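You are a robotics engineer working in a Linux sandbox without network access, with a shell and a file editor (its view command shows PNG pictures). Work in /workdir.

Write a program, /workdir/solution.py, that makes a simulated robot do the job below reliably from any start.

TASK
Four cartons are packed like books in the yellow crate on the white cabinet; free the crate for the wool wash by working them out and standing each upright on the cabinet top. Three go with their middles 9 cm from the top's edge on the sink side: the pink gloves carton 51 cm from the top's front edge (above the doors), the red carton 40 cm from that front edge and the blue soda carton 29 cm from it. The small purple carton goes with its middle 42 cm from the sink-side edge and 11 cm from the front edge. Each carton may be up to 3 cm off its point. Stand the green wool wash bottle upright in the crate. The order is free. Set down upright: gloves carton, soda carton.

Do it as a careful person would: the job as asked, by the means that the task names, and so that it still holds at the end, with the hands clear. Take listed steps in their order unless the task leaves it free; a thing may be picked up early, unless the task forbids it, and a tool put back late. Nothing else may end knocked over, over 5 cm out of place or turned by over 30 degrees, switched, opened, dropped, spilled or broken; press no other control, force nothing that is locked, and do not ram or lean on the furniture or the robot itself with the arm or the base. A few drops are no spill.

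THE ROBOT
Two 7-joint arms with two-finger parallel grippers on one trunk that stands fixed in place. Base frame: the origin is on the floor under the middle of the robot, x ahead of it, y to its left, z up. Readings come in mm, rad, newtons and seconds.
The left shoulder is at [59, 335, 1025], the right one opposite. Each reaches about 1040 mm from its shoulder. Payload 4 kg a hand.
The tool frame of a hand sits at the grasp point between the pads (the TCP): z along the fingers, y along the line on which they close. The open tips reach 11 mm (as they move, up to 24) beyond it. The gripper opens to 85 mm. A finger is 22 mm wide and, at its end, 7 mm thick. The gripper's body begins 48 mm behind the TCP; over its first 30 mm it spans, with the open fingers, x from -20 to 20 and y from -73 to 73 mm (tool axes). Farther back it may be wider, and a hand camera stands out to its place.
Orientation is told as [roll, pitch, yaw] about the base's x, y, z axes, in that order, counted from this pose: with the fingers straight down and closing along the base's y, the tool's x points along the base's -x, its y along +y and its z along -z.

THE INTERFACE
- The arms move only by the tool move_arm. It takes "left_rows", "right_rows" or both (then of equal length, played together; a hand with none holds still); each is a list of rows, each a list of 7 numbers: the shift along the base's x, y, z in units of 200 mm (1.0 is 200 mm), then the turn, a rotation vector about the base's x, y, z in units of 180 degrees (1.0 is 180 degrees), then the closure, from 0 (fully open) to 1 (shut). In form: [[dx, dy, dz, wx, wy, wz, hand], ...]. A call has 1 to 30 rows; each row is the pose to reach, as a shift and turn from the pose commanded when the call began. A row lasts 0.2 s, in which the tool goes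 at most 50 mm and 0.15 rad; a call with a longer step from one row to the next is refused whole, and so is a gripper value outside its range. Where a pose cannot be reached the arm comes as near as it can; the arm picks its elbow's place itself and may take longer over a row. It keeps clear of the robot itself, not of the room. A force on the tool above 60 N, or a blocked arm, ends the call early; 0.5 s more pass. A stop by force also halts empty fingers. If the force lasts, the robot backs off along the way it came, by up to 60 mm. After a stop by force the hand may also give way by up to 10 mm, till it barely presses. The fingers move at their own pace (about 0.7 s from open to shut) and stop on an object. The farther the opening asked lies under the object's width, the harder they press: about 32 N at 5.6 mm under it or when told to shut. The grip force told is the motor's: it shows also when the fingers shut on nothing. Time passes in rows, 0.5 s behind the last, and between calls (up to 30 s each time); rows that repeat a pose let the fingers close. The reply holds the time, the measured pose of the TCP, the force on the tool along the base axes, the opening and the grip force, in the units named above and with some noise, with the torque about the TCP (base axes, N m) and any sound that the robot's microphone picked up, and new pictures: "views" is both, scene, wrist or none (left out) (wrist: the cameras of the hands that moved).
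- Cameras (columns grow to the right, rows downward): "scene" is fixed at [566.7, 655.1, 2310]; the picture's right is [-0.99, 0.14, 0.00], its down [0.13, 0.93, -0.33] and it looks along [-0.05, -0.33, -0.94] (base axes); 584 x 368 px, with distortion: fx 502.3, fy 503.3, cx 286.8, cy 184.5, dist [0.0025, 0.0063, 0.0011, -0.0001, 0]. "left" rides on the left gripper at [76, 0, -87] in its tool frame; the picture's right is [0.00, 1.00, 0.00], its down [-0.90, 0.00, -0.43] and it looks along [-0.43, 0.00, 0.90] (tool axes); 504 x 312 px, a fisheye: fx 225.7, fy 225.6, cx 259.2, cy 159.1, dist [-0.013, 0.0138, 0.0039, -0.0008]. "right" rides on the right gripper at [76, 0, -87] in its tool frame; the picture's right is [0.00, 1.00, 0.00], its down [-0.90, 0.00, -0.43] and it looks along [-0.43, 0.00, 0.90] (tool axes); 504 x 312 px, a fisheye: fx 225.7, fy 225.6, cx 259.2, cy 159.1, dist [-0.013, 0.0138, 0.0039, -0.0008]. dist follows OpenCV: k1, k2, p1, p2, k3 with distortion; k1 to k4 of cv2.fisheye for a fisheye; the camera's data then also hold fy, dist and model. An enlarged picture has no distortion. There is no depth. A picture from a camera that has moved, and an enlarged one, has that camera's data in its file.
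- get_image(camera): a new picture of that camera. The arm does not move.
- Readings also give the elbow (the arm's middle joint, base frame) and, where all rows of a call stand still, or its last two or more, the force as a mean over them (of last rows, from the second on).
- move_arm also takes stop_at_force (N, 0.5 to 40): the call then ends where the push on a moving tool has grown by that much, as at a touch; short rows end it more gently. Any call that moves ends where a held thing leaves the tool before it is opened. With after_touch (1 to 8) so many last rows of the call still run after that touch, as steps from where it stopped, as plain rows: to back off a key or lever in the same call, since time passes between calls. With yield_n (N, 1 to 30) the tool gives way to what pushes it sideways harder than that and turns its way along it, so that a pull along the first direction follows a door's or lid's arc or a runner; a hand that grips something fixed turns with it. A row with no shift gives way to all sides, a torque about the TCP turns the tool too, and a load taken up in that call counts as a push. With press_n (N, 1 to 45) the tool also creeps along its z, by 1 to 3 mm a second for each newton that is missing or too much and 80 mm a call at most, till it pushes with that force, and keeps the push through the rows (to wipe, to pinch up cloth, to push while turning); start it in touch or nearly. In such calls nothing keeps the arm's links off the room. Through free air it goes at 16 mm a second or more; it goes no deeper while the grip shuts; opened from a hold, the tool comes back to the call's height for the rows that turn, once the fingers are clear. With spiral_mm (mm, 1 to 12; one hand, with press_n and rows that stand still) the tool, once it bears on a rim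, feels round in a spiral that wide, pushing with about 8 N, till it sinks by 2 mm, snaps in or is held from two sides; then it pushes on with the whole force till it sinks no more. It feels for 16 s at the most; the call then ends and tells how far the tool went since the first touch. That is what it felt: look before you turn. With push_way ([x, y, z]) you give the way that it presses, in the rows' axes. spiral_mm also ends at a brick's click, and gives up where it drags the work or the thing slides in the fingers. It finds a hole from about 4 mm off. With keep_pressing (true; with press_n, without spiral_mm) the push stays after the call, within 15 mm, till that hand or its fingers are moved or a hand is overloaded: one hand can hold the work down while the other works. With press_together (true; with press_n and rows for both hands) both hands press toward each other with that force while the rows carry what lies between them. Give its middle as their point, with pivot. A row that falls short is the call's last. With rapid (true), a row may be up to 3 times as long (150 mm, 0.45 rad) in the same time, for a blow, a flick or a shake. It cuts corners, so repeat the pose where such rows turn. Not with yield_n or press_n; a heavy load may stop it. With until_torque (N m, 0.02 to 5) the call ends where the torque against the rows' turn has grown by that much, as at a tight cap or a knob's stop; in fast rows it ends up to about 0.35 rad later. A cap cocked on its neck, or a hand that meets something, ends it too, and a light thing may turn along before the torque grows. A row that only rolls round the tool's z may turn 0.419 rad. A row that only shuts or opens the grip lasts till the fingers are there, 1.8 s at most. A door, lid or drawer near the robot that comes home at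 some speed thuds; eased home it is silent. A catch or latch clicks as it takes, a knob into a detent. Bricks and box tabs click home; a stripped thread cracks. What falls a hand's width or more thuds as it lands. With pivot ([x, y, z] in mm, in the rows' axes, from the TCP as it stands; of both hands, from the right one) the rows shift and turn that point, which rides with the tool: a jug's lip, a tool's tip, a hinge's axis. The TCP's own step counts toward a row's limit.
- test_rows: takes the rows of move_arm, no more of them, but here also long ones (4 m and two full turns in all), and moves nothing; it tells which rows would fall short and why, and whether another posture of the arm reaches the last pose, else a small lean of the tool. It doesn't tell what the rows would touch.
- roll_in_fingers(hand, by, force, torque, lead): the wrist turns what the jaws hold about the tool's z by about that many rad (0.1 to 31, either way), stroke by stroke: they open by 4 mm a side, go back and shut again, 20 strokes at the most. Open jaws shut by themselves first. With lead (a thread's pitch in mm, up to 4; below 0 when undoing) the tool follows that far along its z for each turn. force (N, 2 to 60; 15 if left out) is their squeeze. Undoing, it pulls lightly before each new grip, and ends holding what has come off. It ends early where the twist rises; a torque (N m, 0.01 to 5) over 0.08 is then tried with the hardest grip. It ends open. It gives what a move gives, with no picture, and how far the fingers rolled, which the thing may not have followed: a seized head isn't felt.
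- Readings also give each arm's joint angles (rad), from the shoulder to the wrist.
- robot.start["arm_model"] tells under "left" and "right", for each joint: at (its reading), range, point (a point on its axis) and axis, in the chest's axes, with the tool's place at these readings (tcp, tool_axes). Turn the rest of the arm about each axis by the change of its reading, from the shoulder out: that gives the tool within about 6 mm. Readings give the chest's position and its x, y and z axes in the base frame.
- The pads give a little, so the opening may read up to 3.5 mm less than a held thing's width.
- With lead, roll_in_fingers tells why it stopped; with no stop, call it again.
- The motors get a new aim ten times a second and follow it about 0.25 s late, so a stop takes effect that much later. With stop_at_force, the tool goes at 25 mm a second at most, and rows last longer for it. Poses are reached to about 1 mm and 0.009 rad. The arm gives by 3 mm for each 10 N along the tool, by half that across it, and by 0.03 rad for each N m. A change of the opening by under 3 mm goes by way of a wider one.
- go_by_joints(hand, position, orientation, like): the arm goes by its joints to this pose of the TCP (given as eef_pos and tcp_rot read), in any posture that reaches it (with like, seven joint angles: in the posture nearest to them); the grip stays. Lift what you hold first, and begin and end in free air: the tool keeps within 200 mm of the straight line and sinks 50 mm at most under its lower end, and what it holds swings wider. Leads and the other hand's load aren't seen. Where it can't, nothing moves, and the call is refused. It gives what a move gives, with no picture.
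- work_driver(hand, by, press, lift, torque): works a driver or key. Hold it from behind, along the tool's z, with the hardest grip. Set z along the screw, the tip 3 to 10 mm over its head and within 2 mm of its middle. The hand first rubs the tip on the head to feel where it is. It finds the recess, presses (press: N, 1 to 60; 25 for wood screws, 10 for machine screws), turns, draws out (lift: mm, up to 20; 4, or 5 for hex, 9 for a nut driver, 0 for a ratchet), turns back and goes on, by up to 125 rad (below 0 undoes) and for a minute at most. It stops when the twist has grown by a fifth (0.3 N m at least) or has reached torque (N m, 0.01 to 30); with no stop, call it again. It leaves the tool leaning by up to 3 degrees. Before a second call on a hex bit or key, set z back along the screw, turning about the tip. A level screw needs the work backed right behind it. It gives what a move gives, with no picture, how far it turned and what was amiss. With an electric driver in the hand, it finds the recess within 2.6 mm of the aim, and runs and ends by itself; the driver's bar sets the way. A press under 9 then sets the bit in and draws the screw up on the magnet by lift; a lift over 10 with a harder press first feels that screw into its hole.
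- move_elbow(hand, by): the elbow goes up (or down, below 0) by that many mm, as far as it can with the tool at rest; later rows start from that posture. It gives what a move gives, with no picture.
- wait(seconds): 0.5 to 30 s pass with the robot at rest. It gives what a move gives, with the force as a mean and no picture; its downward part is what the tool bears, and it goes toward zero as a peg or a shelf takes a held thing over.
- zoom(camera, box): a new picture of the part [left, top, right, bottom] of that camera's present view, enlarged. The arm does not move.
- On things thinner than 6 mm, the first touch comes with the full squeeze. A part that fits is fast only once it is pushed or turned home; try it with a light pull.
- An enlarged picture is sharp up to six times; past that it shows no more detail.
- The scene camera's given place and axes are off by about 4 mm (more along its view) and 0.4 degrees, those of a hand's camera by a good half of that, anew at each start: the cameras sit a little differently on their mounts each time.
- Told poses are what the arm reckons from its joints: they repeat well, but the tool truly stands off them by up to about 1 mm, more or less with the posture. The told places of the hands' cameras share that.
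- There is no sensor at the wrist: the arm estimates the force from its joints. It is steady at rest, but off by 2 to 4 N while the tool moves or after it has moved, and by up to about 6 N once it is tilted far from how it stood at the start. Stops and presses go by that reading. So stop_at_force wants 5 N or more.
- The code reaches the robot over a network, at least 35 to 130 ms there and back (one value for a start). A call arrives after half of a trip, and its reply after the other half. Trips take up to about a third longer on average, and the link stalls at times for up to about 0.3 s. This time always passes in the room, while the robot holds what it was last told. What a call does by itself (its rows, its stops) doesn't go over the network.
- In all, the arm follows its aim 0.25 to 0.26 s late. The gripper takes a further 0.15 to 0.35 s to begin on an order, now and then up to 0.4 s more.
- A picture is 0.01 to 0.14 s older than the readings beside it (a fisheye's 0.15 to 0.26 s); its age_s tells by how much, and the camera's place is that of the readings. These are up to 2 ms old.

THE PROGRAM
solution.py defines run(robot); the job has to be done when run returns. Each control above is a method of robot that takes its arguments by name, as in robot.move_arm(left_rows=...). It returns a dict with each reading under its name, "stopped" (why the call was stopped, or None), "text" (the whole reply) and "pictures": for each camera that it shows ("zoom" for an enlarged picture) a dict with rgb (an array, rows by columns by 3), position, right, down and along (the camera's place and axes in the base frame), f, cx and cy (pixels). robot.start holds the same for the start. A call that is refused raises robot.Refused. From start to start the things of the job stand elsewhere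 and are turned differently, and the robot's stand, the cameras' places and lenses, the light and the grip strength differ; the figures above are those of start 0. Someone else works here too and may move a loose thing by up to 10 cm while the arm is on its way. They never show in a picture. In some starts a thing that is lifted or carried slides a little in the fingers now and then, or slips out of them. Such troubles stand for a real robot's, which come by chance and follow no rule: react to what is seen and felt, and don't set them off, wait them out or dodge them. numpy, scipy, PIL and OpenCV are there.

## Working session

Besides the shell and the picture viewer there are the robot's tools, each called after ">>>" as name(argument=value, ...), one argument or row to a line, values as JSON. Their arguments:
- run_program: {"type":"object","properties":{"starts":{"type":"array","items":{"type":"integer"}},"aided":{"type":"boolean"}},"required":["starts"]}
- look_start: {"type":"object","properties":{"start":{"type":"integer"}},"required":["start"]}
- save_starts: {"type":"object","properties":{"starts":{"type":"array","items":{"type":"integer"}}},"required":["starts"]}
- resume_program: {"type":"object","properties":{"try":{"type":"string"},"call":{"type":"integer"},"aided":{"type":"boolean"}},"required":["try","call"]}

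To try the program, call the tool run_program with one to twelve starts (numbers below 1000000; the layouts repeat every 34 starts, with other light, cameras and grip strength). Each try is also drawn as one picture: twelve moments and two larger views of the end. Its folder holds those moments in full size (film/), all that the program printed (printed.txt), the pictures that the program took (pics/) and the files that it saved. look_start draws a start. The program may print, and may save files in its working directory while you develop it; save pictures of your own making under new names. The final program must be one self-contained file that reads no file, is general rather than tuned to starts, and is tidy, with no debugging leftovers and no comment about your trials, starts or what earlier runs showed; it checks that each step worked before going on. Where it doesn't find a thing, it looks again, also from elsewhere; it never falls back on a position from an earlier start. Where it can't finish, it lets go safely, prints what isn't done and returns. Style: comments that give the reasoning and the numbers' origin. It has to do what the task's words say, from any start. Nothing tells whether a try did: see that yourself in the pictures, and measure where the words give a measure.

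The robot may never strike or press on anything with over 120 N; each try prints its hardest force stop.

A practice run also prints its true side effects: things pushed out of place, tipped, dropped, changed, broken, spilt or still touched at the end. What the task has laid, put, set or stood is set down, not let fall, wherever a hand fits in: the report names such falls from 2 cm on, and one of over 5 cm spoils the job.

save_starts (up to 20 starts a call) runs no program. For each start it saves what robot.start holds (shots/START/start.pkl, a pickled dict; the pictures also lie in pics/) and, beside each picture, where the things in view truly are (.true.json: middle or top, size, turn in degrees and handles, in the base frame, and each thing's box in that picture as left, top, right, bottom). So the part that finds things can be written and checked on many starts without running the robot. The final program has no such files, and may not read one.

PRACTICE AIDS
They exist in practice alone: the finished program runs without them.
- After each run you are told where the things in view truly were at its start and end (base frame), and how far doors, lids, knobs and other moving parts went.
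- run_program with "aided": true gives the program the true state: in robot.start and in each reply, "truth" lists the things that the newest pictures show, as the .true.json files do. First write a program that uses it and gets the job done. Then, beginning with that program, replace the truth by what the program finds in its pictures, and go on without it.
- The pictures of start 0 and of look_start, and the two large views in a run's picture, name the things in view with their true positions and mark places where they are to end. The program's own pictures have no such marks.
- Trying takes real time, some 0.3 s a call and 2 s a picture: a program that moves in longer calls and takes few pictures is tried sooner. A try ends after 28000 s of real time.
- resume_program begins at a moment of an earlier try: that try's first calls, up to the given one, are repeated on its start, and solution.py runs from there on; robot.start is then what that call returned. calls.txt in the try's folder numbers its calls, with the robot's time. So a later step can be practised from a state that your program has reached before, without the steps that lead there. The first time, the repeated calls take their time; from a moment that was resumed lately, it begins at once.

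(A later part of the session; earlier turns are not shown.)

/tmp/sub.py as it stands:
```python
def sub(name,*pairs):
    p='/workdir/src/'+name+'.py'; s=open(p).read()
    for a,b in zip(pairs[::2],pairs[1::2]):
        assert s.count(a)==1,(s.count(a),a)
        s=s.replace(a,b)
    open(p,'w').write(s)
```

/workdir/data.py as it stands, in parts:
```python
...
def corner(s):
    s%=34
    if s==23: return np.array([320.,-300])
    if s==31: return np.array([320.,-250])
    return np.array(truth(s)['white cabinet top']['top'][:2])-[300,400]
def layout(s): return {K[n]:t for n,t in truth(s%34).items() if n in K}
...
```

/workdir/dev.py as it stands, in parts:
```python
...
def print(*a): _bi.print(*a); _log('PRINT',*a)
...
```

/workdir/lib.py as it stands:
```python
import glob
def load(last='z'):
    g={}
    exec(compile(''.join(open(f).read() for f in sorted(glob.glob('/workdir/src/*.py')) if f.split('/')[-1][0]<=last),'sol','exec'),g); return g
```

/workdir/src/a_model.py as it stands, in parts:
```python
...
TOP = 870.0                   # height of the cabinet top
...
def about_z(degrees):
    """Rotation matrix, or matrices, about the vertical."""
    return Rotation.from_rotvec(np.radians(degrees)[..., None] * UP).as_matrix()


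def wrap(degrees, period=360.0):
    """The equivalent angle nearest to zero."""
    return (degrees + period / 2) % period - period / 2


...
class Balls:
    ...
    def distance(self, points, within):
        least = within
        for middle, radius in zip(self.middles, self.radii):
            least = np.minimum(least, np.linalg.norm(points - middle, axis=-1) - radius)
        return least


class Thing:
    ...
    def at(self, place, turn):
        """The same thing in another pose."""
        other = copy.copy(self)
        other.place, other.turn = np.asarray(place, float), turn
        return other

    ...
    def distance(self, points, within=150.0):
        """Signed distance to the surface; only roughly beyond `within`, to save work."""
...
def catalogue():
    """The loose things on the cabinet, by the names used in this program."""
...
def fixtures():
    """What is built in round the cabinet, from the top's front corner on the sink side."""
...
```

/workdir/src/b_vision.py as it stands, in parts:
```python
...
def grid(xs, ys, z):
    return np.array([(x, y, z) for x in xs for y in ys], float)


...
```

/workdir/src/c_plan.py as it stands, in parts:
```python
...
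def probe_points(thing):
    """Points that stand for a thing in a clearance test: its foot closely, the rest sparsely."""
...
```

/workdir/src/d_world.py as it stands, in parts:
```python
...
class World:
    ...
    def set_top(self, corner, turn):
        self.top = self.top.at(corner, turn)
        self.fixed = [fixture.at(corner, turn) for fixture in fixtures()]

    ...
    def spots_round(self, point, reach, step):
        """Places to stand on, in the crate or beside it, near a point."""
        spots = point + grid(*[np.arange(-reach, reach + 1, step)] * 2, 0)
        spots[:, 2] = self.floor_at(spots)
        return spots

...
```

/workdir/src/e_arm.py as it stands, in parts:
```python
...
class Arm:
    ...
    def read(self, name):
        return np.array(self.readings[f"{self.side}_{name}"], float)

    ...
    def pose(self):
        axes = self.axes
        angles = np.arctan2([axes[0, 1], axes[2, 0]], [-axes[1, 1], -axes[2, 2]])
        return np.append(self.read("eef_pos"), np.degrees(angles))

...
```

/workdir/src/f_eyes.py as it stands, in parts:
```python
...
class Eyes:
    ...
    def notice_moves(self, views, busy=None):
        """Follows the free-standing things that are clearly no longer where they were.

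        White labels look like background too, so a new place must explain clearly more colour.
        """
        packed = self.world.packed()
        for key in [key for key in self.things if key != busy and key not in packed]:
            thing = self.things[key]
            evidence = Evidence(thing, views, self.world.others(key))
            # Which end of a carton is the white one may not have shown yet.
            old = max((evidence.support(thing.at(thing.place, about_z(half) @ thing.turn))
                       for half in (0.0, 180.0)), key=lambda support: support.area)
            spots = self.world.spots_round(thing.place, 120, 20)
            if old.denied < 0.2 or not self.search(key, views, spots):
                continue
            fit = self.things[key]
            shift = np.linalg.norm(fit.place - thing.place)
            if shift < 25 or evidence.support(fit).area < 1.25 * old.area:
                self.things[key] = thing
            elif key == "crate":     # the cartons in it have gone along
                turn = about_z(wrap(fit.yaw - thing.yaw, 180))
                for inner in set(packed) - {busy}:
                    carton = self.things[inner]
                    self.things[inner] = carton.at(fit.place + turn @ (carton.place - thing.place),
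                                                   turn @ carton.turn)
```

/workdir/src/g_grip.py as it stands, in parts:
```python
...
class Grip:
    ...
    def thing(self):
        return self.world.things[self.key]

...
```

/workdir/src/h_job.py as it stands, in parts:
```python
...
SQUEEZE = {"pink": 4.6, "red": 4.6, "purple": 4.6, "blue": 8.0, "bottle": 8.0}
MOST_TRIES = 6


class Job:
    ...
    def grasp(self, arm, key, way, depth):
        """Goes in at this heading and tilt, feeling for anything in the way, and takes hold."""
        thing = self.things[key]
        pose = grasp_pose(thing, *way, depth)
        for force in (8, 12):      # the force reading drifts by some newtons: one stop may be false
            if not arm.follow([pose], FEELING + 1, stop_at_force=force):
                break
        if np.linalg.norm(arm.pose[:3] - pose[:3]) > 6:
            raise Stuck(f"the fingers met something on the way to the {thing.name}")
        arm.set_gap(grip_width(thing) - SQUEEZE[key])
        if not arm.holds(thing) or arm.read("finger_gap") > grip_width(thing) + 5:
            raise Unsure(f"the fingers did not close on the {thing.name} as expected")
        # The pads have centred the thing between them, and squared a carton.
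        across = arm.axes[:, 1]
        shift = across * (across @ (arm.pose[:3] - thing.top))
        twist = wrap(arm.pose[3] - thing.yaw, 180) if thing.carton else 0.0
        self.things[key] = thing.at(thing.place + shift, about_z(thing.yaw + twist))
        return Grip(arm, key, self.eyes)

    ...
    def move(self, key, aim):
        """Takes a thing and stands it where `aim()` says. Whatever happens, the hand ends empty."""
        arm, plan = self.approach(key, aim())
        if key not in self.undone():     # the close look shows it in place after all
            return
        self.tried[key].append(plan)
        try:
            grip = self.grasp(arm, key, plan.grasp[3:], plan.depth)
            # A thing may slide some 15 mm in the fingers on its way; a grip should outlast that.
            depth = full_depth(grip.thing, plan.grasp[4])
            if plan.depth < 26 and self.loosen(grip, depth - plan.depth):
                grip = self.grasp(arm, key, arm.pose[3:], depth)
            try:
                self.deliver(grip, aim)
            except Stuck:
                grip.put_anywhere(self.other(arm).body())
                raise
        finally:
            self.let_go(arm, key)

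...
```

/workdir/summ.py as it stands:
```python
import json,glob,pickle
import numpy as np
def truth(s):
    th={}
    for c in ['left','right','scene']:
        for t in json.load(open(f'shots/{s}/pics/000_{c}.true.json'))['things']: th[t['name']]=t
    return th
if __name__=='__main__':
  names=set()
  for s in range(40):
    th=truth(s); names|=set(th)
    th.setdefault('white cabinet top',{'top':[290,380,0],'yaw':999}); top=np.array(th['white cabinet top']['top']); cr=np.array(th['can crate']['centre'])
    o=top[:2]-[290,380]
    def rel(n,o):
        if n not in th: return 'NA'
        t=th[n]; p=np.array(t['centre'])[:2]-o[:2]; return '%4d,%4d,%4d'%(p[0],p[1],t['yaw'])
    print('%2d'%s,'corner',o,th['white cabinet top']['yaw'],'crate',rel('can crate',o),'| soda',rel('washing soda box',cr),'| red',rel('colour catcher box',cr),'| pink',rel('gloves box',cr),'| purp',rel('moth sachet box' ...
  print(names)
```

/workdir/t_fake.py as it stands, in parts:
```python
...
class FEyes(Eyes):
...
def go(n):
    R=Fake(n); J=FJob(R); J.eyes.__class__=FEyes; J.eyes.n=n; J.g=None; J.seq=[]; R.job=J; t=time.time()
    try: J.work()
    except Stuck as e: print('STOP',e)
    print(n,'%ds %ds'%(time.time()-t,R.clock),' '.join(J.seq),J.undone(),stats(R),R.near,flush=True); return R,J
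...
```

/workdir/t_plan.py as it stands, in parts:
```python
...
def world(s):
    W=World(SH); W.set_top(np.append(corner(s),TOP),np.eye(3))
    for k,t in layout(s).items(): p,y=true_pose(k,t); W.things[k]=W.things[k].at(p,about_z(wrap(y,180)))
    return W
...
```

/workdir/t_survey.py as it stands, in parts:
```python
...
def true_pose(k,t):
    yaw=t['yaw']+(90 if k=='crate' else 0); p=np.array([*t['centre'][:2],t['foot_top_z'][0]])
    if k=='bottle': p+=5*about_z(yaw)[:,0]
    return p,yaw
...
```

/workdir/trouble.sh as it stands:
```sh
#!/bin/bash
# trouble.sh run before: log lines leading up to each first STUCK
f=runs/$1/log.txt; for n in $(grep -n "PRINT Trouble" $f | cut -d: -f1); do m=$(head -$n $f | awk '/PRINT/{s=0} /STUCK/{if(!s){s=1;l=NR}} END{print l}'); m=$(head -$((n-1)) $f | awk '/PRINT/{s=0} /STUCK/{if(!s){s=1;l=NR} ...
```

```bash
cd /workdir; for s in 7 32 33; do echo == $s; f=runs/020_start$s/log.txt; n=$(grep -n "belief of" $f | cut -d: -f1); m=$(awk -v n=$n 'NR>n && /lift/{print NR; exit}' $f); sed -n "$n,${m}p" $f | sed 's/ q \[[^]]*\]//; s/  */ /g' | grep -v "park\|make_ready" | cut -c1-150; done; echo; ./trouble.sh 018_start233 12 3
```

```text
== 7
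 36.7 PRINT belief of crate shifted by [31. 83. 0.] before pink
 43.2 plan right 17 [ 481.9 43.6 1050.3 2.5 45. ] d27 [ 872.8 -108.5 1046.3 15.6 45. ]
 47.1 #21 pink/approach r 6 [ 426 42 1181] 3/45 F [3 0 1] g 60.5 0.1 
 47.1 NOTICED crate err [-1.7 -3.9] y0 lean 0/0 shift [-31. -90. 0.]
 47.1 NOTICED blue err [ 0.9 -7.9 0. ] y0 lean 0/0 shift [-26. -90. 0.]
 47.1 NOTICED purple err [ 0.7 -4.6 0. ] y1 lean 0/0 shift [-34. -90. 0.]
 47.1 NOTICED red err [-0.7 -4.1 0. ] y0 lean 0/0 shift [-29. -90. 0.]
 47.1 search approach/locate True pink err [0.6 0.2 0. ] y-1 lean 0/0 sup 0.26 den 0.17
 47.1 STUCK in locate the pink gloves carton is not seen standing near its last place
 47.1 STUCK in approach the pink gloves carton is not seen standing near its last place
 47.1 STUCK in move the pink gloves carton is not seen standing near its last place
 47.1 PRINT Trouble: the pink gloves carton is not seen standing near its last place.
 56.0 #27 find_again l 0 [ 400 330 1260] -20/35 F [ 0 0 -1] g 85.1 0.1 
 58.6 #28 find_again r 0 [ 400 -240 1260] 15/35 F [ 1 -1 -1] g 60.5 0.1 
 61.2 #31 find_again l 0 [ 430 330 1340] -25/68 F [ 0 -1 -3] g 85.1 0.0 
 64.3 #32 find_again r 0 [ 430 -240 1300] 25/68 F [ 2 1 -2] g 60.5 0.0 
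 64.3 search find_again True pink err [-1.2 3.5 0. ] y1 lean 0/0 sup 0.59 den 0.08
 73.9 #38 look_into_crate r 6 [ 405 -34 1160] 0/35 F [3 1 1] g 60.5 0.1 
 73.9 search look_into_crate True pink err [-0.9 1.7 0. ] y0 lean 0/0 sup 1.00 den 0.00
 73.9 search look_into_crate True blue err [ 0.6 -1.5 0. ] y0 lean 0/0 sup 0.62 den 0.03
 73.9 search look_into_crate True red err [-1.1 2.4 0. ] y0 lean 0/0 sup 0.90 den 0.00
 73.9 search look_into_crate True purple err [0.5 1.2 0. ] y-2 lean 0/0 sup 0.70 den 0.00
 79.7 plan right 17 [ 450.3 -39.3 1050.3 -0.2 45. ] d27 [ 872.8 -108.5 1046.3 15.6 45. ]
 83.7 #43 pink/approach r 6 [ 393 -39 1181] 0/45 F [1 0 1] g 60.0 0.0 
 83.7 locate pink err [-0.4 1.7 0. ] y0 lean 0/0 sup 0.91 den 0.02 miss 427
 86.4 #47 pink/approach r 5 [ 451 -40 1106] 0/45 F [2 0 1] g 60.5 0.0 
 86.4 locate pink err [-0.1 1.1 0. ] y0 lean 0/0 sup 0.95 den 0.00 miss 426
 89.8 #49 pink/grasp r 13 [ 451 -39 1051] 0/45 F [ 2 -1 0] g 60.0 0.1 
 91.8 #50 pink/grasp r 1 [ 451 -39 1051] 0/45 F [ 1 -1 0] g 39.1 18.3 
 95.2 #52 pink/lift r 5 [ 450 -40 1091] 0/45 F [ 1 -1 -2] g 39.1 18.1 
== 32
120.6 PRINT belief of crate shifted by [49. 83. 0.] before red
125.1 plan left 29 [ 485.6 359.1 1008.9 4.7 25. ] d40 [ 727.5 147.7 1004.9 -66.1 25. ]
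129.9 #79 red/approach l 12 [ 452 357 1156] 5/25 F [ 0 -1 1] g 60.8 0.0 
129.9 NOTICED crate err [ 3.8 -0.5] y0 lean 0/0 shift [-49. -84. 4.]
129.9 NOTICED purple err [ 4.2 -2.8 4. ] y-1 lean 0/0 shift [-54. -85. 4.]
129.9 search approach/locate True red err [ 44.4 -16.2 0. ] y-89 lean 0/0 sup 0.45 den 0.02
129.9 STUCK in locate the red carton is not seen standing near its last place
129.9 STUCK in approach the red carton is not seen standing near its last place
129.9 STUCK in move the red carton is not seen standing near its last place
129.9 PRINT Trouble: the red carton is not seen standing near its last place.
140.5 #85 find_again l 0 [ 400 330 1260] -20/35 F [ 0 -1 1] g 60.8 0.0 
142.8 #86 find_again r 0 [ 400 -240 1260] 15/35 F [ 2 0 -1] g 85.2 0.0 
145.2 #89 find_again l 0 [ 430 330 1340] -25/68 F [ 0 -4 0] g 60.8 0.0 
148.2 #90 find_again r 0 [ 430 -240 1300] 25/68 F [ 4 0 -2] g 85.2 0.0 
148.2 search find_again True red err [ 2.9 -1.4 0. ] y0 lean 0/0 sup 0.86 den 0.00
158.0 #96 look_into_crate l 9 [ 393 244 1164] 0/35 F [-1 -2 0] g 60.8 0.1 
158.0 search look_into_crate True red err [ 2.4 -0.2 4. ] y0 lean 0/0 sup 0.90 den 0.00
158.0 search look_into_crate True purple err [4.2 0.7 4. ] y-1 lean 0/0 sup 0.79 den 0.00
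162.0 plan left 29 [ 438.9 276.8 1012.9 0.1 25. ] d40 [ 727.5 147.7 1004.9 -66.1 25. ]
166.3 #101 red/approach l 10 [ 404 277 1160] 0/25 F [ 1 -1 1] g 60.8 0.0 
166.3 locate red err [3.3 0.5 4. ] y0 lean 0/0 sup 0.97 den 0.00 miss 308
168.6 #105 red/approach l 6 [ 440 277 1068] 0/25 F [0 0 0] g 60.8 0.1 
168.6 locate red err [ 3.1 -0.4 4. ] y0 lean 0/0 sup 0.96 den 0.00 miss 308
171.8 #107 red/grasp l 12 [ 439 277 1013] 0/25 F [0 0 1] g 60.8 0.1 
173.3 #108 red/grasp l 1 [ 439 277 1013] 0/25 F [0 0 1] g 39.2 14.3 
176.7 #110 red/lift l 5 [ 439 277 1054] 0/25 F [-1 -1 -2] g 39.2 13.6 
== 33
 77.3 PRINT belief of crate shifted by [32. 93. 0.] before blue
 83.3 plan right 20 [ 469.3 38.8 1050.1 -1.1 20. ] d17 [ 607.3 -258.5 1046.1 67.6 20. ]
 87.3 #47 blue/approach r 7 [ 442 40 1200] -1/20 F [-2 -1 -1] g 75.6 0.1 
 87.3 NOTICED crate err [-0.3 -2.4] y0 lean 0/0 shift [-30. -99. 4.]
 87.3 NOTICED purple err [ 1.7 -4. 4. ] y0 lean 0/0 shift [-29. -99. 4.]
 87.3 NOTICED red err [-0.2 -1.2 4. ] y0 lean 0/0 shift [-30. -99. 4.]
 87.3 search approach/locate True blue err [1.4 3.1 0. ] y0 lean 0/0 sup 0.61 den 0.00
 87.3 locate blue err [0.7 3. 0. ] y0 lean 0/0 sup 0.57 den 0.19 miss 263
 91.5 plan right 20 [ 439. -53. 1051.7 0.8 15. ] d15 [ 607.5 -258. 1047.7 67.6 15. ]
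 95.1 #54 blue/approach r 7 [ 418 -54 1203] 1/15 F [-1 -1 0] g 75.6 0.1 
 95.1 locate blue err [0.2 2.2 0. ] y0 lean 0/0 sup 1.00 den 0.00 miss 263
 97.4 #58 blue/approach r 6 [ 439 -53 1107] 0/15 F [-2 0 0] g 75.6 0.1 
 97.4 locate blue err [-0.3 1.9 0. ] y0 lean 0/0 sup 1.00 den 0.00 miss 263
100.8 #60 blue/grasp r 13 [ 438 -54 1051] 0/15 F [-1 0 0] g 75.6 0.1 
102.1 #61 blue/grasp r 1 [ 438 -55 1052] 0/15 F [-2 -1 -1] g 55.1 24.8 
103.8 #63 blue/loosen r 5 [ 438 -47 1058] 0/15 F [ -3 -1 -10] g 55.1 24.6 
105.3 #64 blue/loosen/set_down r 6 [ 438 -46 1052] 0/15 F [-3 1 -6] g 55.1 24.6 (right hand): the force on the tool changed by as muc 
106.5 #65 blue/loosen r 1 [ 438 -46 1052] 0/15 F [-2 -1 -2] g 60.8 0.0 
108.3 #66 blue/grasp r 7 [ 438 -46 1038] 0/15 F [-1 0 2] g 60.8 0.6 (right hand): the force on the tool changed by as muc 
109.8 #67 blue/grasp r 4 [ 439 -45 1038] -1/16 F [-2 0 4] g 61.3 1.2 (right hand): the force on the tool changed by as muc 
109.8 STUCK in grasp the fingers met something on the way to the blue soda carton
110.6 #68 blue/let_go r 1 [ 438 -46 1038] 0/15 F [0 0 3] g 60.8 0.8 
112.4 #69 blue/let_go r 6 [ 438 -46 1091] -1/15 F [ 0 1 -1] g 60.8 0.0 
114.3 #71 blue/let_go r 6 [ 417 -45 1190] -1/16 F [-1 1 -1] g 60.8 0.1 
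114.3 locate blue err [-0.4 1.8 0. ] y0 lean 0/0 sup 1.00 den 0.00 miss 270
114.3 STUCK in move the fingers met something on the way to the blue soda carton
114.3 PRINT Trouble: the fingers met something on the way to the blue soda carton.
119.3 #75 look_into_crate r 7 [ 389 -144 1164] 0/35 F [-1 0 0] g 60.8 0.2 
119.3 search look_into_crate True blue err [-0.2 1. 4. ] y0 lean 0/0 sup 0.59 den 0.05
119.3 search look_into_crate True red err [-1.1 5.2 4. ] y0 lean 0/0 sup 0.90 den 0.00
119.3 search look_into_crate True purple err [0.1 1.9 4. ] y-2 lean 0/0 sup 0.80 den 0.00
124.2 plan right 19 [ 436.5 -45. 1049.4 0.6 30. ] d21 [ 606.9 -259.4 1041.4 67.6 30. ]
127.8 #80 blue/approach r 6 [ 397 -46 1193] 0/30 F [-2 1 2] g 75.6 0.1 
127.8 locate blue err [-1. 2.1 4. ] y0 lean 0/0 sup 0.99 den 0.00 miss 271
130.0 #84 blue/approach r 6 [ 436 -44 1104] 0/30 F [-2 0 0] g 75.6 0.0 
130.0 locate blue err [-0.1 2.1 4. ] y0 lean 0/0 sup 1.00 den 0.00 miss 271
133.2 #86 blue/grasp r 12 [ 436 -44 1050] 0/30 F [-1 0 1] g 75.6 0.1 
134.9 #87 blue/grasp r 1 [ 436 -45 1050] 0/30 F [-2 -2 0] g 54.8 24.0 
138.4 #89 blue/lift r 5 [ 436 -45 1090] 0/30 F [ -2 0 -11] g 54.8 25.0 

 83.5 #47 blue/approach r 6 [ 412 40 1200] 1/20 F [0 2 0] g 75.6 0.0 
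 83.5 locate blue err [1.3 0.1 0. ] y0 lean 0/0 sup 0.98 den 0.00 miss 260
 85.6 #51 blue/approach r 6 [ 439 43 1105] 0/20 F [-1 3 0] g 75.6 0.0 
 85.6 locate blue err [ 1.6 -0.1 0. ] y0 lean 0/0 sup 0.99 den 0.00 miss 260
 88.7 #53 blue/grasp r 12 [ 439 42 1050] 0/20 F [-1 2 1] g 75.6 0.1 
 90.1 #54 blue/grasp r 1 [ 439 42 1050] 0/20 F [-1 1 2] g 55.1 29.6 
 91.8 #56 blue/loosen r 5 [ 439 51 1056] 0/20 F [-1 3 -9] g 54.8 29.3 
 93.3 #57 blue/loosen/set_down r 5 [ 440 50 1050] 0/20 F [-2 3 -6] g 54.8 29.1 (right hand): the force on the tool changed by as muc 
 94.6 #58 blue/loosen r 1 [ 440 50 1050] 0/20 F [0 2 0] g 60.8 0.1 
 96.4 #59 blue/grasp r 6 [ 440 52 1036] 0/20 F [1 3 2] g 60.8 0.2 (right hand): the force on the tool changed by as muc 
 97.6 #60 blue/grasp r 3 [ 440 51 1034] 0/21 F [ 1 4 12] g 61.3 2.3 
 98.3 #61 blue/grasp r 1 [ 440 50 1036] 0/20 F [2 4 4] g 60.8 0.2 
 98.3 STUCK in grasp the fingers met something on the way to the blue soda carton
 99.0 #62 blue/let_go r 1 [ 440 51 1036] 0/20 F [2 4 4] g 60.8 0.2 
100.8 #63 blue/let_go r 6 [ 439 50 1090] 0/20 F [-4 2 0] g 60.8 0.0 
102.6 #65 blue/let_go r 6 [ 412 50 1185] 0/20 F [0 0 0] g 60.8 0.1 
--
```

```bash
cd /workdir && cat > t_blue.py <<'E'
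import pickle,glob,sys,numpy as np
for d in sorted(sum((glob.glob('runs/'+p) for p in sys.argv[1:]),[])):
    L=pickle.load(open(d+'/log.pkl','rb')); T={}; last={}; seen=False; out=''
    for tag,r in L:
        last.update(r)
        for t in r.get('truth') or []:
            if 'centre' in t: T[t['name']]=t
        if tag.startswith('blue/loosen') and not seen: seen=True; calls=[]; out='start b%.0f r%.0f '%(T['washing soda box']['centre'][1],T['colour catcher box']['centre'][1])
        if seen and tag=='blue/grasp' and 'clock' in r:
            h='left' if last['left_eef_pos'][2]<last['right_eef_pos'][2] else 'right'
            p=last[h+'_eef_pos']; calls.append('y%.1f z%.0f F%s g%.1f%s'%(p[1],p[2],np.round(last[h+'_wrist_force']).astype(int)[1:],last[h+'_finger_gap'],' STOP' if r['stopped'] else ''))
        if seen and (tag.startswith('blue/lift') or tag.startswith('blue/let_go')):
            print(d[5:],out,'| gap to red %.1f |'%(float(calls[0].split()[0][1:])-30.4-7-(float(out.split()[2][1:])+20)),'; '.join(calls[:-1] if 'lift' in tag else calls),'tilt',round(np.degrees(abs(last[h+'_tcp_rot'][1])))); break
E
python3 t_blue.py '018*' '020*' '016*'
```

```text
016_start175 start b87 r24  | gap to red 5.4 | y86.8 z1030 F[0 2] g60.7 tilt 30
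016_start177 start b69 r3  | gap to red 9.3 | y69.7 z1027 F[0 2] g60.4 tilt 20
016_start186 start b18 r-47  | gap to red 7.1 | y17.5 z1026 F[0 0] g60.9 tilt 15
016_start188 start b34 r-29  | gap to red 7.7 | y36.1 z1029 F[-1  2] g60.7 tilt 20
016_start190 start b1 r-65  | gap to red 8.8 | y1.2 z1026 F[ 0 -1] g59.6 tilt 20
016_start194 start b55 r-9  | gap to red 6.0 | y54.4 z1027 F[-1 -1] g59.7 tilt 20
016_start196 start b56 r-9  | gap to red 6.1 | y54.5 z1027 F[1 1] g60.7 tilt 25
016_start198 start b104 r39  | gap to red 7.4 | y103.8 z1027 F[1 2] g59.6 tilt 25
016_start200 start b104 r39  | gap to red 7.3 | y103.7 z1027 F[-4  1] g59.7 tilt 25
016_start201 start b17 r-47  | gap to red 8.5 | y18.9 z1026 F[-1  0] g60.9 tilt 15
016_start203 start b-40 r-106  | gap to red 9.3 | y-39.3 z1026 F[0 1] g60.8 tilt 15
018_start206 start b98 r32  | gap to red 8.4 | y97.8 z1027 F[0 2] g60.8 tilt 25
018_start209 start b89 r24  | gap to red 8.9 | y90.3 z1030 F[0 1] g60.8 tilt 30
018_start210 start b17 r-47  | gap to red 7.4 | y17.8 z1026 F[-1  2] g60.8 tilt 20
018_start214 start b114 r48  | gap to red 8.7 | y114.1 z1038 F[-2  3] g60.7 tilt 45
018_start217 start b75 r11  | gap to red 6.4 | y74.8 z1030 F[-1 -2] g60.8 tilt 25
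018_start218 start b118 r53  | gap to red 8.9 | y119.3 z1027 F[0 1] g60.4 tilt 20
018_start225 start b20 r-45  | gap to red 10.1 | y22.5 z1026 F[-1  1] g60.8 tilt 15
018_start229 start b77 r12  | gap to red 7.7 | y77.1 z1027 F[-1  2] g59.5 tilt 20
018_start233 start b51 r-10  | gap to red 4.3 | y51.7 z1036 F[3 2] g60.8 STOP; y50.7 z1034 F[ 4 12] g61.3; y50.3 z1036 F[4 4] g60.8 tilt 20
020_start10 start b111 r47  | gap to red 9.4 | y113.8 z1035 F[0 0] g60.7 tilt 40
020_start11 start b23 r-40  | gap to red 6.4 | y23.8 z1027 F[0 1] g60.8 tilt 25
020_start16 start b16 r-47  | gap to red 5.0 | y15.4 z1027 F[0 1] g60.8 tilt 15
020_start2 start b96 r32  | gap to red 6.9 | y96.3 z1027 F[3 2] g59.5 tilt 25
020_start21 start b16 r-47  | gap to red 4.8 | y15.2 z1026 F[0 0] g59.6 tilt 15
020_start28 start b104 r39  | gap to red 7.6 | y104.0 z1027 F[-1  0] g59.5 tilt 25
020_start32 start b341 r277  | gap to red 8.2 | y342.6 z1026 F[0 1] g59.6 tilt 10
020_start33 start b-47 r-108  | gap to red 5.0 | y-45.6 z1038 F[0 2] g60.8 STOP; y-45.4 z1038 F[0 4] g61.3 STOP tilt 15
020_start43 start b71 r8  | gap to red 6.7 | y72.1 z1031 F[0 0] g59.5 tilt 20
020_start9 start b74 r8  | gap to red 8.5 | y73.9 z1026 F[0 0] g60.7 tilt 20
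```

```bash
cd /workdir && python3 - <<'E'
exec(open('/tmp/sub.py').read())
sub('f_eyes','''            spots = self.world.spots_round(thing.place, 120, 20)
''','''            spots = thing.place + grid(range(-120, 121, 20), range(-120, 121, 20), 0)
''','''for inner in set(packed) - {busy}:''','''for inner in packed:''')
sub('h_job','''MOST_TRIES = 6
''','''SAFE_DEPTH = 26.0     # a carton may slide some 15 mm in the fingers; its grip should outlast that
MOST_TRIES = 6
''','''        if np.linalg.norm(arm.pose[:3] - pose[:3]) > 6:
            raise''','''        # A finger may come to rest on a neighbour's edge, which is no matter once it is deep enough.
        spare = depth - SAFE_DEPTH if thing.carton else 0
        if np.linalg.norm(arm.pose[:3] - pose[:3]) > max(spare, 6):
            raise''','''            # A thing may slide some 15 mm in the fingers on its way; a grip should outlast that.
''','','if plan.depth < 26 and','if plan.depth < SAFE_DEPTH and')
E
awk 'length>100{print FILENAME": "FNR}' src/*.py
```

```text
src/h_job.py: 167
```

```bash
cd /workdir && python3 - <<'E'
exec(open('/tmp/sub.py').read())
sub('h_job','''        # A finger may come to rest on a neighbour's edge, which is no matter once it is deep enough.
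''','''        # A finger may come to rest on a neighbour's edge; no matter, if the grip is deep enough.
''')
E
cat t_fake.py; cat data.py; python3 summ.py | cut -c1-200 | head -40
```

```text
"""Kinematic stand-in for the robot: runs the Job's planning and motion offline with true places."""
import lib,sys,time,pickle; G=lib.load('h'); globals().update(G)
import data,kin0
from t_survey import true_pose
np.set_printoptions(precision=1,suppress=True,linewidth=220)
class Fake:
    class Refused(Exception): pass
    def __init__(s,n):
        s.start=pickle.load(open(f'shots/{n}/start.pkl','rb')); s.k={h:kin0.Arm(s.start['arm_model'][h],np.array(s.start['chest position'])) for h in('left','right')}
        s.q={h:np.array(s.start[h+'_joint angles']) for h in s.k}; s.gap={h:85. for h in s.k}; s.hist=[]; s.near=(999,); s.dev=[]; s.clock=0; s.job=None
    def reply(s):
        r={'stopped':None,'text':'','clock':s.clock}
        for h in s.k:
            p,R,P,_=s.k[h].fk(s.q[h]); r.update({h+'_eef_pos':p,h+'_tcp_rot':Rotation.from_matrix(R@ZERO_AXES).as_euler('xyz'),h+'_joint angles':s.q[h],h+'_elbow':P[3],h+'_finger_gap':s.gap[h]+(4.6 if s.gap[h] in(35.4,) else 8 if s.gap[h] in (47,40) else 0),h+'_gripper_force':10,h+'_wrist_force':np.zeros(3)})
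        return r
    def sim(s,h,rows):
        k=s.k[h]; q=s.q[h]; p0,R0,_,_=k.fk(q); last=np.zeros(6); out=[]
        for row in np.array(rows):
            a,b=Rotation.from_rotvec(last[3:]*np.pi),Rotation.from_rotvec(row[3:6]*np.pi); d=(b*a.inv()).as_rotvec(); n=int(max(np.linalg.norm(row[:3]-last[:3])*200/20,np.linalg.norm(d)/0.08))+1
            for f in np.arange(1,n+1)/n:
                p=p0+200*(last[:3]+(row[:3]-last[:3])*f); R=(Rotation.from_rotvec(d*f)*a).as_matrix()@R0; q=k.ik(q,p,R,it=2)
            if np.linalg.norm(k.fk(q)[0]-p)>1: q=k.ik(q,p,R,it=25)
            out.append((q,np.linalg.norm(k.fk(q)[0]-p))); last=row[:6]
        return out
    def check(s,h,Q):
        P=np.array([s.k[h].fk(q)[2] for q in Q]); pts=np.vstack([np.linspace(P[:,1],P[:,3],6).reshape(-1,3),np.linspace(P[:,3],P[:,5],8).reshape(-1,3)])
        for o in s.job.world.obstacles(): s.near=min(s.near,(int(o.distance(pts).min()-48),o.name[:7],h[0],s.job.seq[-1] if s.job.seq else ''))
    def test_rows(s,**kw):
        h='left' if 'left_rows' in kw else 'right'; return {'text':'would fall short' if max(e for q,e in s.sim(h,kw[h+'_rows']))>5 else 'ok'}
    def move_arm(s,**kw):
        h='left' if 'left_rows' in kw else 'right'; rows=kw[h+'_rows']
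        st='stop_at_force' in kw and s.job.g
        if st: rows=[r for r in rows if r[2]*200>-s.job.g.height-1] or [[0]*6+[rows[0][6]]]
        o=s.sim(h,rows); s.q[h]=o[-1][0]; s.gap[h]=round(85*(1-rows[-1][6]),1); s.hist+=[(h,q) for q,e in o]; s.check(h,[q for q,e in o]); s.clock+=0.2*len(rows)+0.6; return dict(s.reply(),stopped='touch' if st else None)
    def go_by_joints(s,hand,position,orientation,like):
        q0=s.q[hand]; s.q[hand]=s.k[hand].ik(np.array(like,float),np.array(position),Rotation.from_euler('xyz',orientation).as_matrix()@ZERO_AXES,it=20); P=np.array([s.k[hand].fk(q)[0] for q in np.linspace(q0,s.q[hand],15)]); s.dev.append((np.linalg.norm(P-np.linspace(P[0],P[-1],15),axis=1).max(),min(P[0,2],P[-1,2])-P[:,2].min())); s.clock+=3; return s.reply()
class FEyes(Eyes):
    def look(s,*c): return []
    def locate(s,*a,**k): pass
    def notice_moves(s,*a,**k): pass
    def gone(s,*a): return False
    def find_packed(s,*a,**k): return True
    def find_room(s,v):
        s.world.set_top(np.append(data.corner(s.n),TOP),np.eye(3))
        for k,t in data.layout(s.n).items(): p,y=true_pose(k,t); s.things[k]=s.things[k].at(p,about_z(wrap(y,180)))
        return True
G['Imprint']=lambda *a:None
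class FJob(Job):
    def move(s,key,aim): s.seq.append(key[:3]); return Job.move(s,key,aim)
    def grasp(s,arm,key,*a): s.seq[-1]+=arm.side[0].upper(); s.g=None; s.g=Job.grasp(s,arm,key,*a); return s.g
    def let_go(s,*a): s.g=None; return Job.let_go(s,*a)
def stats(R):
    o=[]
    for h in R.k:
        Q=np.array([q for hh,q in R.hist if hh==h][17:]); sw=[]
        for q in Q:
            _,_,P,_=R.k[h].fk(q); a=P[5]-P[1]; a/=np.linalg.norm(a); u=UP-a*a[2]; u/=np.linalg.norm(u); e=P[3]-P[1]; 
            if P[5][0]>330: sw.append(np.degrees(np.arctan2(e@np.cross(u,a)*(1 if h=='left' else -1),e@u)))
        o.append('%s q%.1f %s'%(h[0],abs(Q[:,[0,2,4,6]]).max(),np.round([min(sw),max(sw)]) if sw else ''))
    return ' '.join(o)
def go(n):
    R=Fake(n); J=FJob(R); J.eyes.__class__=FEyes; J.eyes.n=n; J.g=None; J.seq=[]; R.job=J; t=time.time()
    try: J.work()
    except Stuck as e: print('STOP',e)
    print(n,'%ds %ds'%(time.time()-t,R.clock),' '.join(J.seq),J.undone(),stats(R),R.near,flush=True); return R,J
if __name__=='__main__':
    if len(sys.argv)>2: exec(sys.argv[2],G)
    for n in eval(sys.argv[1]): go(n)
"""Offline data: every saved picture with the truth that goes with it."""
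import pickle,glob,json,numpy as np
N={'pink':'gloves box','red':'colour catcher box','blue':'washing soda box','purple':'moth sachet box','bottle':'wool wash bottle','crate':'can crate','ammonia':'ammonia bottle','jug':'bleach jug'}
K={v:k for k,v in N.items()}
from summ import truth
def corner(s):
    s%=34
    if s==23: return np.array([320.,-300])
    if s==31: return np.array([320.,-250])
    return np.array(truth(s)['white cabinet top']['top'][:2])-[300,400]
def layout(s): return {K[n]:t for n,t in truth(s%34).items() if n in K}
def shots():
    for s in range(40):
        st=pickle.load(open(f'shots/{s}/start.pkl','rb'))
        for c,p in st['pictures'].items(): yield dict(start=s,tag='start',cam=c,pic=p,T=layout(s),rep=st,seen=set(layout(s)))
def run(d):
    s=int(d.split('start')[1]); T=layout(s); last={}
    for i,(tag,r) in enumerate(pickle.load(open(d+'/log.pkl','rb'))):
        seen=set(); last={**last,**r}
        for t in r.get('truth',[]) or []:
            if t['name'] in K and 'centre' in t: T={**T,K[t['name']]:t}; seen.add(K[t['name']])
        for c,p in (r.get('pictures') or {}).items(): yield dict(start=s,tag=tag,cam=c,pic=p,T=T,rep=last,seen=seen,i=i,dir=d)
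def runs(pat):
    for d in sorted(glob.glob('runs/'+pat)):
        if glob.glob(d+'/log.pkl'): yield from run(d)
 0 corner [ 330. -230.] -90.0 crate  110, 229, -90 | soda    0,  85,   0 | red    0,  33,   0 | pink    0, -11,   0 | purp    0, -55,   0 | amm  192, 135, -49 | wool  533, 166, -12
 1 corner [ 330. -230.] -90.0 crate  110, 215, -90 | soda  -31,  98,   0 | red    0,  33,   0 | pink    0, -11,   0 | purp    0, -55,   0 | amm  192, 135, -49 | wool  481, 197, 144
 2 corner [ 330. -230.] -90.0 crate  110, 229, -90 | soda    0,  85,   0 | red    0,  33,   0 | pink    0, -11,   0 | purp    0, -55,   0 | amm  192, 135, -49 | wool  467, 281,  75
 3 corner [ 330. -230.] -90.0 crate  110, 177, -90 | soda    0,  85,   0 | red    0,  33,   0 | pink    0, -11,   0 | purp    0, -55,   0 | amm  192, 135, -49 | wool  493, 172, 123
 4 corner [ 330. -230.] -90.0 crate  110, 187, -90 | soda   36,  98,   0 | red    0,  32,   0 | pink    0, -12,   0 | purp    0, -56,   0 | amm  192, 134, -49 | wool  543, 158,  -8
 5 corner [ 380. -230.] -90.0 crate  110, 221, -90 | soda    0,  85,   0 | red    0,  33,   0 | pink    0, -11,   0 | purp    0, -55,   0 | amm  192, 135, -49 | wool  378, 211,-107
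 6 corner [ 330. -230.] -90.0 crate   80, 150, -90 | soda   40,  95,   0 | red   -1,  33,   0 | pink   -1, -11,   0 | purp   -1, -55,   0 | amm  191, 135, -49 | wool  443, 151,   2
 7 corner [ 380. -180.] -90.0 crate   77, 150, -90 | soda    0,  85,   0 | red    0,  33,   0 | pink    0, -11,   0 | purp    0, -55,   0 | amm  192, 135, -49 | wool  566, 289,-141
 8 corner [ 380. -280.] -90.0 crate  110, 203, -90 | soda  -33,  98,   0 | red    0,  33,   0 | pink    0, -11,   0 | purp    0, -55,   0 | amm  192, 135, -49 | wool  451, 201, 122
 9 corner [ 330. -230.] -90.0 crate  110, 205, -90 | soda    0,  85,   0 | red    0,  33,   0 | pink    0, -11,   0 | purp    0, -55,   0 | amm  192, 135, -49 | wool  424, 192,   5
10 corner [ 430. -180.] -90.0 crate  110, 194, -90 | soda   33,  94,   0 | red    0,  33,   0 | pink    0, -11,   0 | purp    0, -55,   0 | amm  192, 135, -49 | wool  519, 273,   4
11 corner [ 380. -280.] -90.0 crate  110, 207, -90 | soda   22,  96,   0 | red    0,  33,   0 | pink    0, -11,   0 | purp    0, -55,   0 | amm  192, 135, -49 | wool  567, 342, -88
12 corner [ 330. -230.] -90.0 crate   84, 150, -90 | soda  -25,  94,   0 | red    0,  33,   0 | pink    0, -11,   0 | purp    0, -55,   0 | amm  192, 135, -49 | wool  378, 212, -35
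13 corner [ 330. -230.] -90.0 crate  110, 208, -90 | soda    5,  93,   0 | red    0,  33,   0 | pink    0, -11,   0 | purp    0, -55,   0 | amm  192, 135, -49 | wool  351, 211,-175
14 corner [ 330. -130.] -90.0 crate   92, 150, -90 | soda    0,  85,   0 | red    0,  33,   0 | pink    0, -11,   0 | purp    0, -55,   0 | amm  192, 135, -49 | wool  555, 285,-180
15 corner [ 380. -280.] -90.0 crate   88, 150, -90 | soda   25,  93,   0 | red    0,  33,   0 | pink    0, -11,   0 | purp    0, -55,   0 | amm  192, 135, -49 | wool  553, 298,  20
16 corner [ 380. -230.] -90.0 crate   72, 150, -90 | soda    0,  85,   0 | red    0,  33,   0 | pink    0, -11,   0 | purp    0, -55,   0 | amm  192, 135, -49 | wool  530, 325, 126
17 corner [ 330. -280.] -90.0 crate  110, 199, -90 | soda  -19,  99,   0 | red    0,  33,   0 | pink    0, -11,   0 | purp    0, -55,   0 | amm  192, 135, -49 | wool  487, 247,  30
18 corner [ 380. -280.] -90.0 crate  110, 218, -90 | soda    0,  85,   0 | red    0,  33,   0 | pink    0, -11,   0 | purp    0, -55,   0 | amm  192, 135, -49 | wool  459, 184,  25
19 corner [ 330. -180.] -90.0 crate  110, 234, -90 | soda    0,  85,   0 | red    0,  33,   0 | pink    0, -11,   0 | purp    0, -55,   0 | amm  192, 135, -49 | wool  528, 270, 180
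20 corner [ 380. -280.] -90.0 crate  110, 177, -90 | soda   24,  93,   0 | red    0,  33,   0 | pink    0, -11,   0 | purp    0, -55,   0 | amm  192, 135, -49 | wool  469, 190,   1
21 corner [ 330. -280.] -90.0 crate  110, 200, -90 | soda    0,  85,   0 | red    0,  33,   0 | pink    0, -11,   0 | purp    0, -55,   0 | amm  192, 135, -49 | wool  566, 267,  69
22 corner [ 380. -180.] -90.0 crate   78, 150, -90 | soda   21,  95,   0 | red    0,  33,   0 | pink    0, -11,   0 | purp    0, -55,   0 | amm  192, 135, -49 | wool  516, 245, -88
23 corner [0 0] 999 crate  396,-130, -90 | soda  -21,  99,   0 | red    0,  33,   0 | pink    0, -11,   0 | purp    0, -55,   0 | amm  192, 135, -49 | wool  871,  -8,-110
24 corner [ 330. -230.] -90.0 crate  110, 188, -90 | soda    0,  85,   0 | red    0,  33,   0 | pink    0, -11,   0 | purp    0, -55,   0 | amm  192, 135, -49 | wool  472, 174, -58
25 corner [ 330. -230.] -90.0 crate  110, 209, -90 | soda    0,  85,   0 | red    0,  33,   0 | pink    0, -11,   0 | purp    0, -55,   0 | amm  192, 135, -49 | wool  441, 197, 145
26 corner [ 380. -230.] -90.0 crate  110, 188, -90 | soda    0,  85,   0 | red    0,  33,   0 | pink    0, -11,   0 | purp    0, -55,   0 | amm  192, 135, -49 | wool  486, 245, -10
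27 corner [ 330. -230.] -90.0 crate  110, 194, -90 | soda    0,  85,   0 | red    0,  33,   0 | pink    0, -11,   0 | purp    0, -55,   0 | amm  192, 135, -49 | wool  524, 164,  24
28 corner [ 330. -230.] -90.0 crate  110, 236, -90 | soda    0,  85,   0 | red    0,  33,   0 | pink    0, -11,   0 | purp    0, -55,   0 | amm  192, 135, -49 | wool  366, 197,  -6
29 corner [ 330. -230.] -90.0 crate  110, 187, -90 | soda    0,  85,   0 | red    0,  33,   0 | pink    0, -11,   0 | purp    0, -55,   0 | amm  192, 135, -49 | wool  517, 232,  74
30 corner [ 330. -230.] -90.0 crate  109, 236, -90 | soda  -40,  98,   0 | red    1,  33,   0 | pink    1, -11,   0 | purp    1, -55,   0 | amm  193, 135, -49 | wool  502, 168, 157
31 corner [0 0] 999 crate  392, -80, -90 | soda   -6,  94,   0 | red    0,  33,   0 | pink    0, -11,   0 | purp    0, -55,   0 | amm  192, 135, -49 | wool  859, -16,-107
32 corner [330.  70.] -90.0 crate  110, 174, -90 | soda    0,  85,   0 | red    0,  33,   0 | pink    0, -11,   0 | purp    0, -55,   0 | amm  192, 135, -49 | wool  553, 392, -73
33 corner [ 330. -330.] -90.0 crate  110, 189, -90 | soda    0,  85,   0 | red    0,  33,   0 | pink    0, -11,   0 | purp    0, -55,   0 | amm  192, 135, -49 | wool  566, 332,  88
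34 corner [ 330. -230.] -90.0 crate  110, 229, -90 | soda    0,  85,   0 | red    0,  33,   0 | pink    0, -11,   0 | purp    0, -55,   0 | amm  192, 135, -49 | wool  533, 166, -12
35 corner [ 330. -230.] -90.0 crate  110, 215, -90 | soda  -31,  98,   0 | red    0,  33,   0 | pink    0, -11,   0 | purp    0, -55,   0 | amm  192, 135, -49 | wool  481, 197, 144
36 corner [ 330. -230.] -90.0 crate  110, 229, -90 | soda    0,  85,   0 | red    0,  33,   0 | pink    0, -11,   0 | purp    0, -55,   0 | amm  192, 135, -49 | wool  467, 281,  75
37 corner [ 330. -230.] -90.0 crate  110, 177, -90 | soda    0,  85,   0 | red    0,  33,   0 | pink    0, -11,   0 | purp    0, -55,   0 | amm  192, 135, -49 | wool  493, 172, 123
38 corner [ 330. -230.] -90.0 crate  110, 187, -90 | soda   36,  98,   0 | red    0,  32,   0 | pink    0, -12,   0 | purp    0, -56,   0 | amm  192, 134, -49 | wool  543, 158,  -8
39 corner [ 380. -230.] -90.0 crate  110, 221, -90 | soda    0,  85,   0 | red    0,  33,   0 | pink    0, -11,   0 | purp    0, -55,   0 | amm  192, 135, -49 | wool  378, 212,-107
```

```bash
cd /workdir && sed -n 1,25p t_survey.py | grep -n "def true_pose" -A8; cat > t_fuzz.py <<'E'
"""Random layouts from the ranges of the 34 known ones (a little wider), run through the kinematic stand-in."""
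import sys; args=sys.argv[1:]; sys.argv=sys.argv[:1]
from t_fake import *
import t_fake
def make(seed):
    rng=np.random.default_rng(seed); n=int(rng.choice([i for i in range(34) if i not in(23,31)])); T=catalogue(); c0=np.append(data.corner(n),TOP)
    for k,t in data.layout(n).items(): p,y=true_pose(k,t); T[k]=T[k].at(p,about_z(wrap(y,180)))
    c=np.array([rng.choice([320,320,370,370,420]),rng.choice([-350,-300,-300,-250,-250,-250,-200,-200,-150,-50,50]),TOP],float)
    u,v=(120,rng.uniform(170,260)) if rng.random()<.7 else (rng.uniform(80,120),170)
    d=np.array([u,v,0])+c-T['crate'].place
    for k in T: T[k]=T[k].at(T[k].place+d,T[k].turn)
    fx=[f.at(c,np.eye(3)) for f in fixtures()][1:]
    while True:
        b=T['bottle'].at(c+[rng.uniform(350,585),rng.uniform(160,420),0],about_z(rng.uniform(0,180))); pts=probe_points(b)
        if b.place[0]<955 and min(o.distance(pts).min() for o in fx+[T[k] for k in('jug','ammonia','crate')])>8: break
    T['bottle']=b; return n,c,T
def fr(s,v):
    s.world.set_top(s.c,np.eye(3)); s.things.update(s.T); return True
t_fake.FEyes.find_room=fr
for seed in eval(args[0]):
    n,c,T=make(seed); t_fake.FEyes.c,t_fake.FEyes.T=c,T
    print('seed',seed,'corner',c[:2],'crate',(T['crate'].place-c)[:2].round(),'bottle',(T['bottle'].place-c)[:2].round(),round(T['bottle'].yaw),end=' : ')
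    try: go(n)
    except Exception as e: print('EXC',repr(e))
E
export OMP_NUM_THREADS=1; (timeout 570 python3 t_fuzz.py "range(0,60)" > /tmp/fz0.txt 2>&1 &) ; timeout 570 python3 t_fuzz.py "range(100,160)" > /tmp/fz1.txt 2>&1; sleep 3; cat /tmp/fz0.txt /tmp/fz1.txt | grep -c seed; cat /tmp/fz0.txt /tmp/fz1.txt | grep -v "^seed.* \[\] " | cut -c1-200 | head -40; head -3 /tmp/fz0.txt
```

```text
3:def true_pose(k,t):
4-    yaw=t['yaw']+(90 if k=='crate' else 0); p=np.array([*t['centre'][:2],t['foot_top_z'][0]])
5-    if k=='bottle': p+=5*about_z(yaw)[:,0]
6-    return p,yaw
7-if __name__=='__main__':
8-  for d in sorted(glob.glob('runs/008*'))+['runs/007_start%d'%s for s in (102,109,112,116)]:
9-    D=[x for x in run(d) if x['tag'] in('down','over') or (x['tag']=='start' and x['cam']!='scene')]; s=D[0]['start']; T=layout(s)
10-    t0=time.time(); V=[View(x['pic']) for x in D]; C=catalogue(); out=[]; found=[]
11-    for k,th in C.items():
40
seed 0 corner [ 370. -250.] crate [120. 171.] bottle [541. 397.] 109 : Trouble: no clear way to move the wool wash bottle.
EXC ValueError('zero-size array to reduction operation maximum which has no identity')
seed 0 corner [ 370. -250.] crate [120. 171.] bottle [541. 397.] 109 : Trouble: no clear way to move the wool wash bottle.
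EXC ValueError('zero-size array to reduction operation maximum which has no identity')
seed 1 corner [ 370. -150.] crate [120. 255.] bottle [423. 270.] 149 : 15 31s 231s botR pinR bluLL redR purL botR [] l q1.3 [-6.  1.] r q2.3 [-3. 29.] (103, 'ammonia', 'r', 'redR')
```

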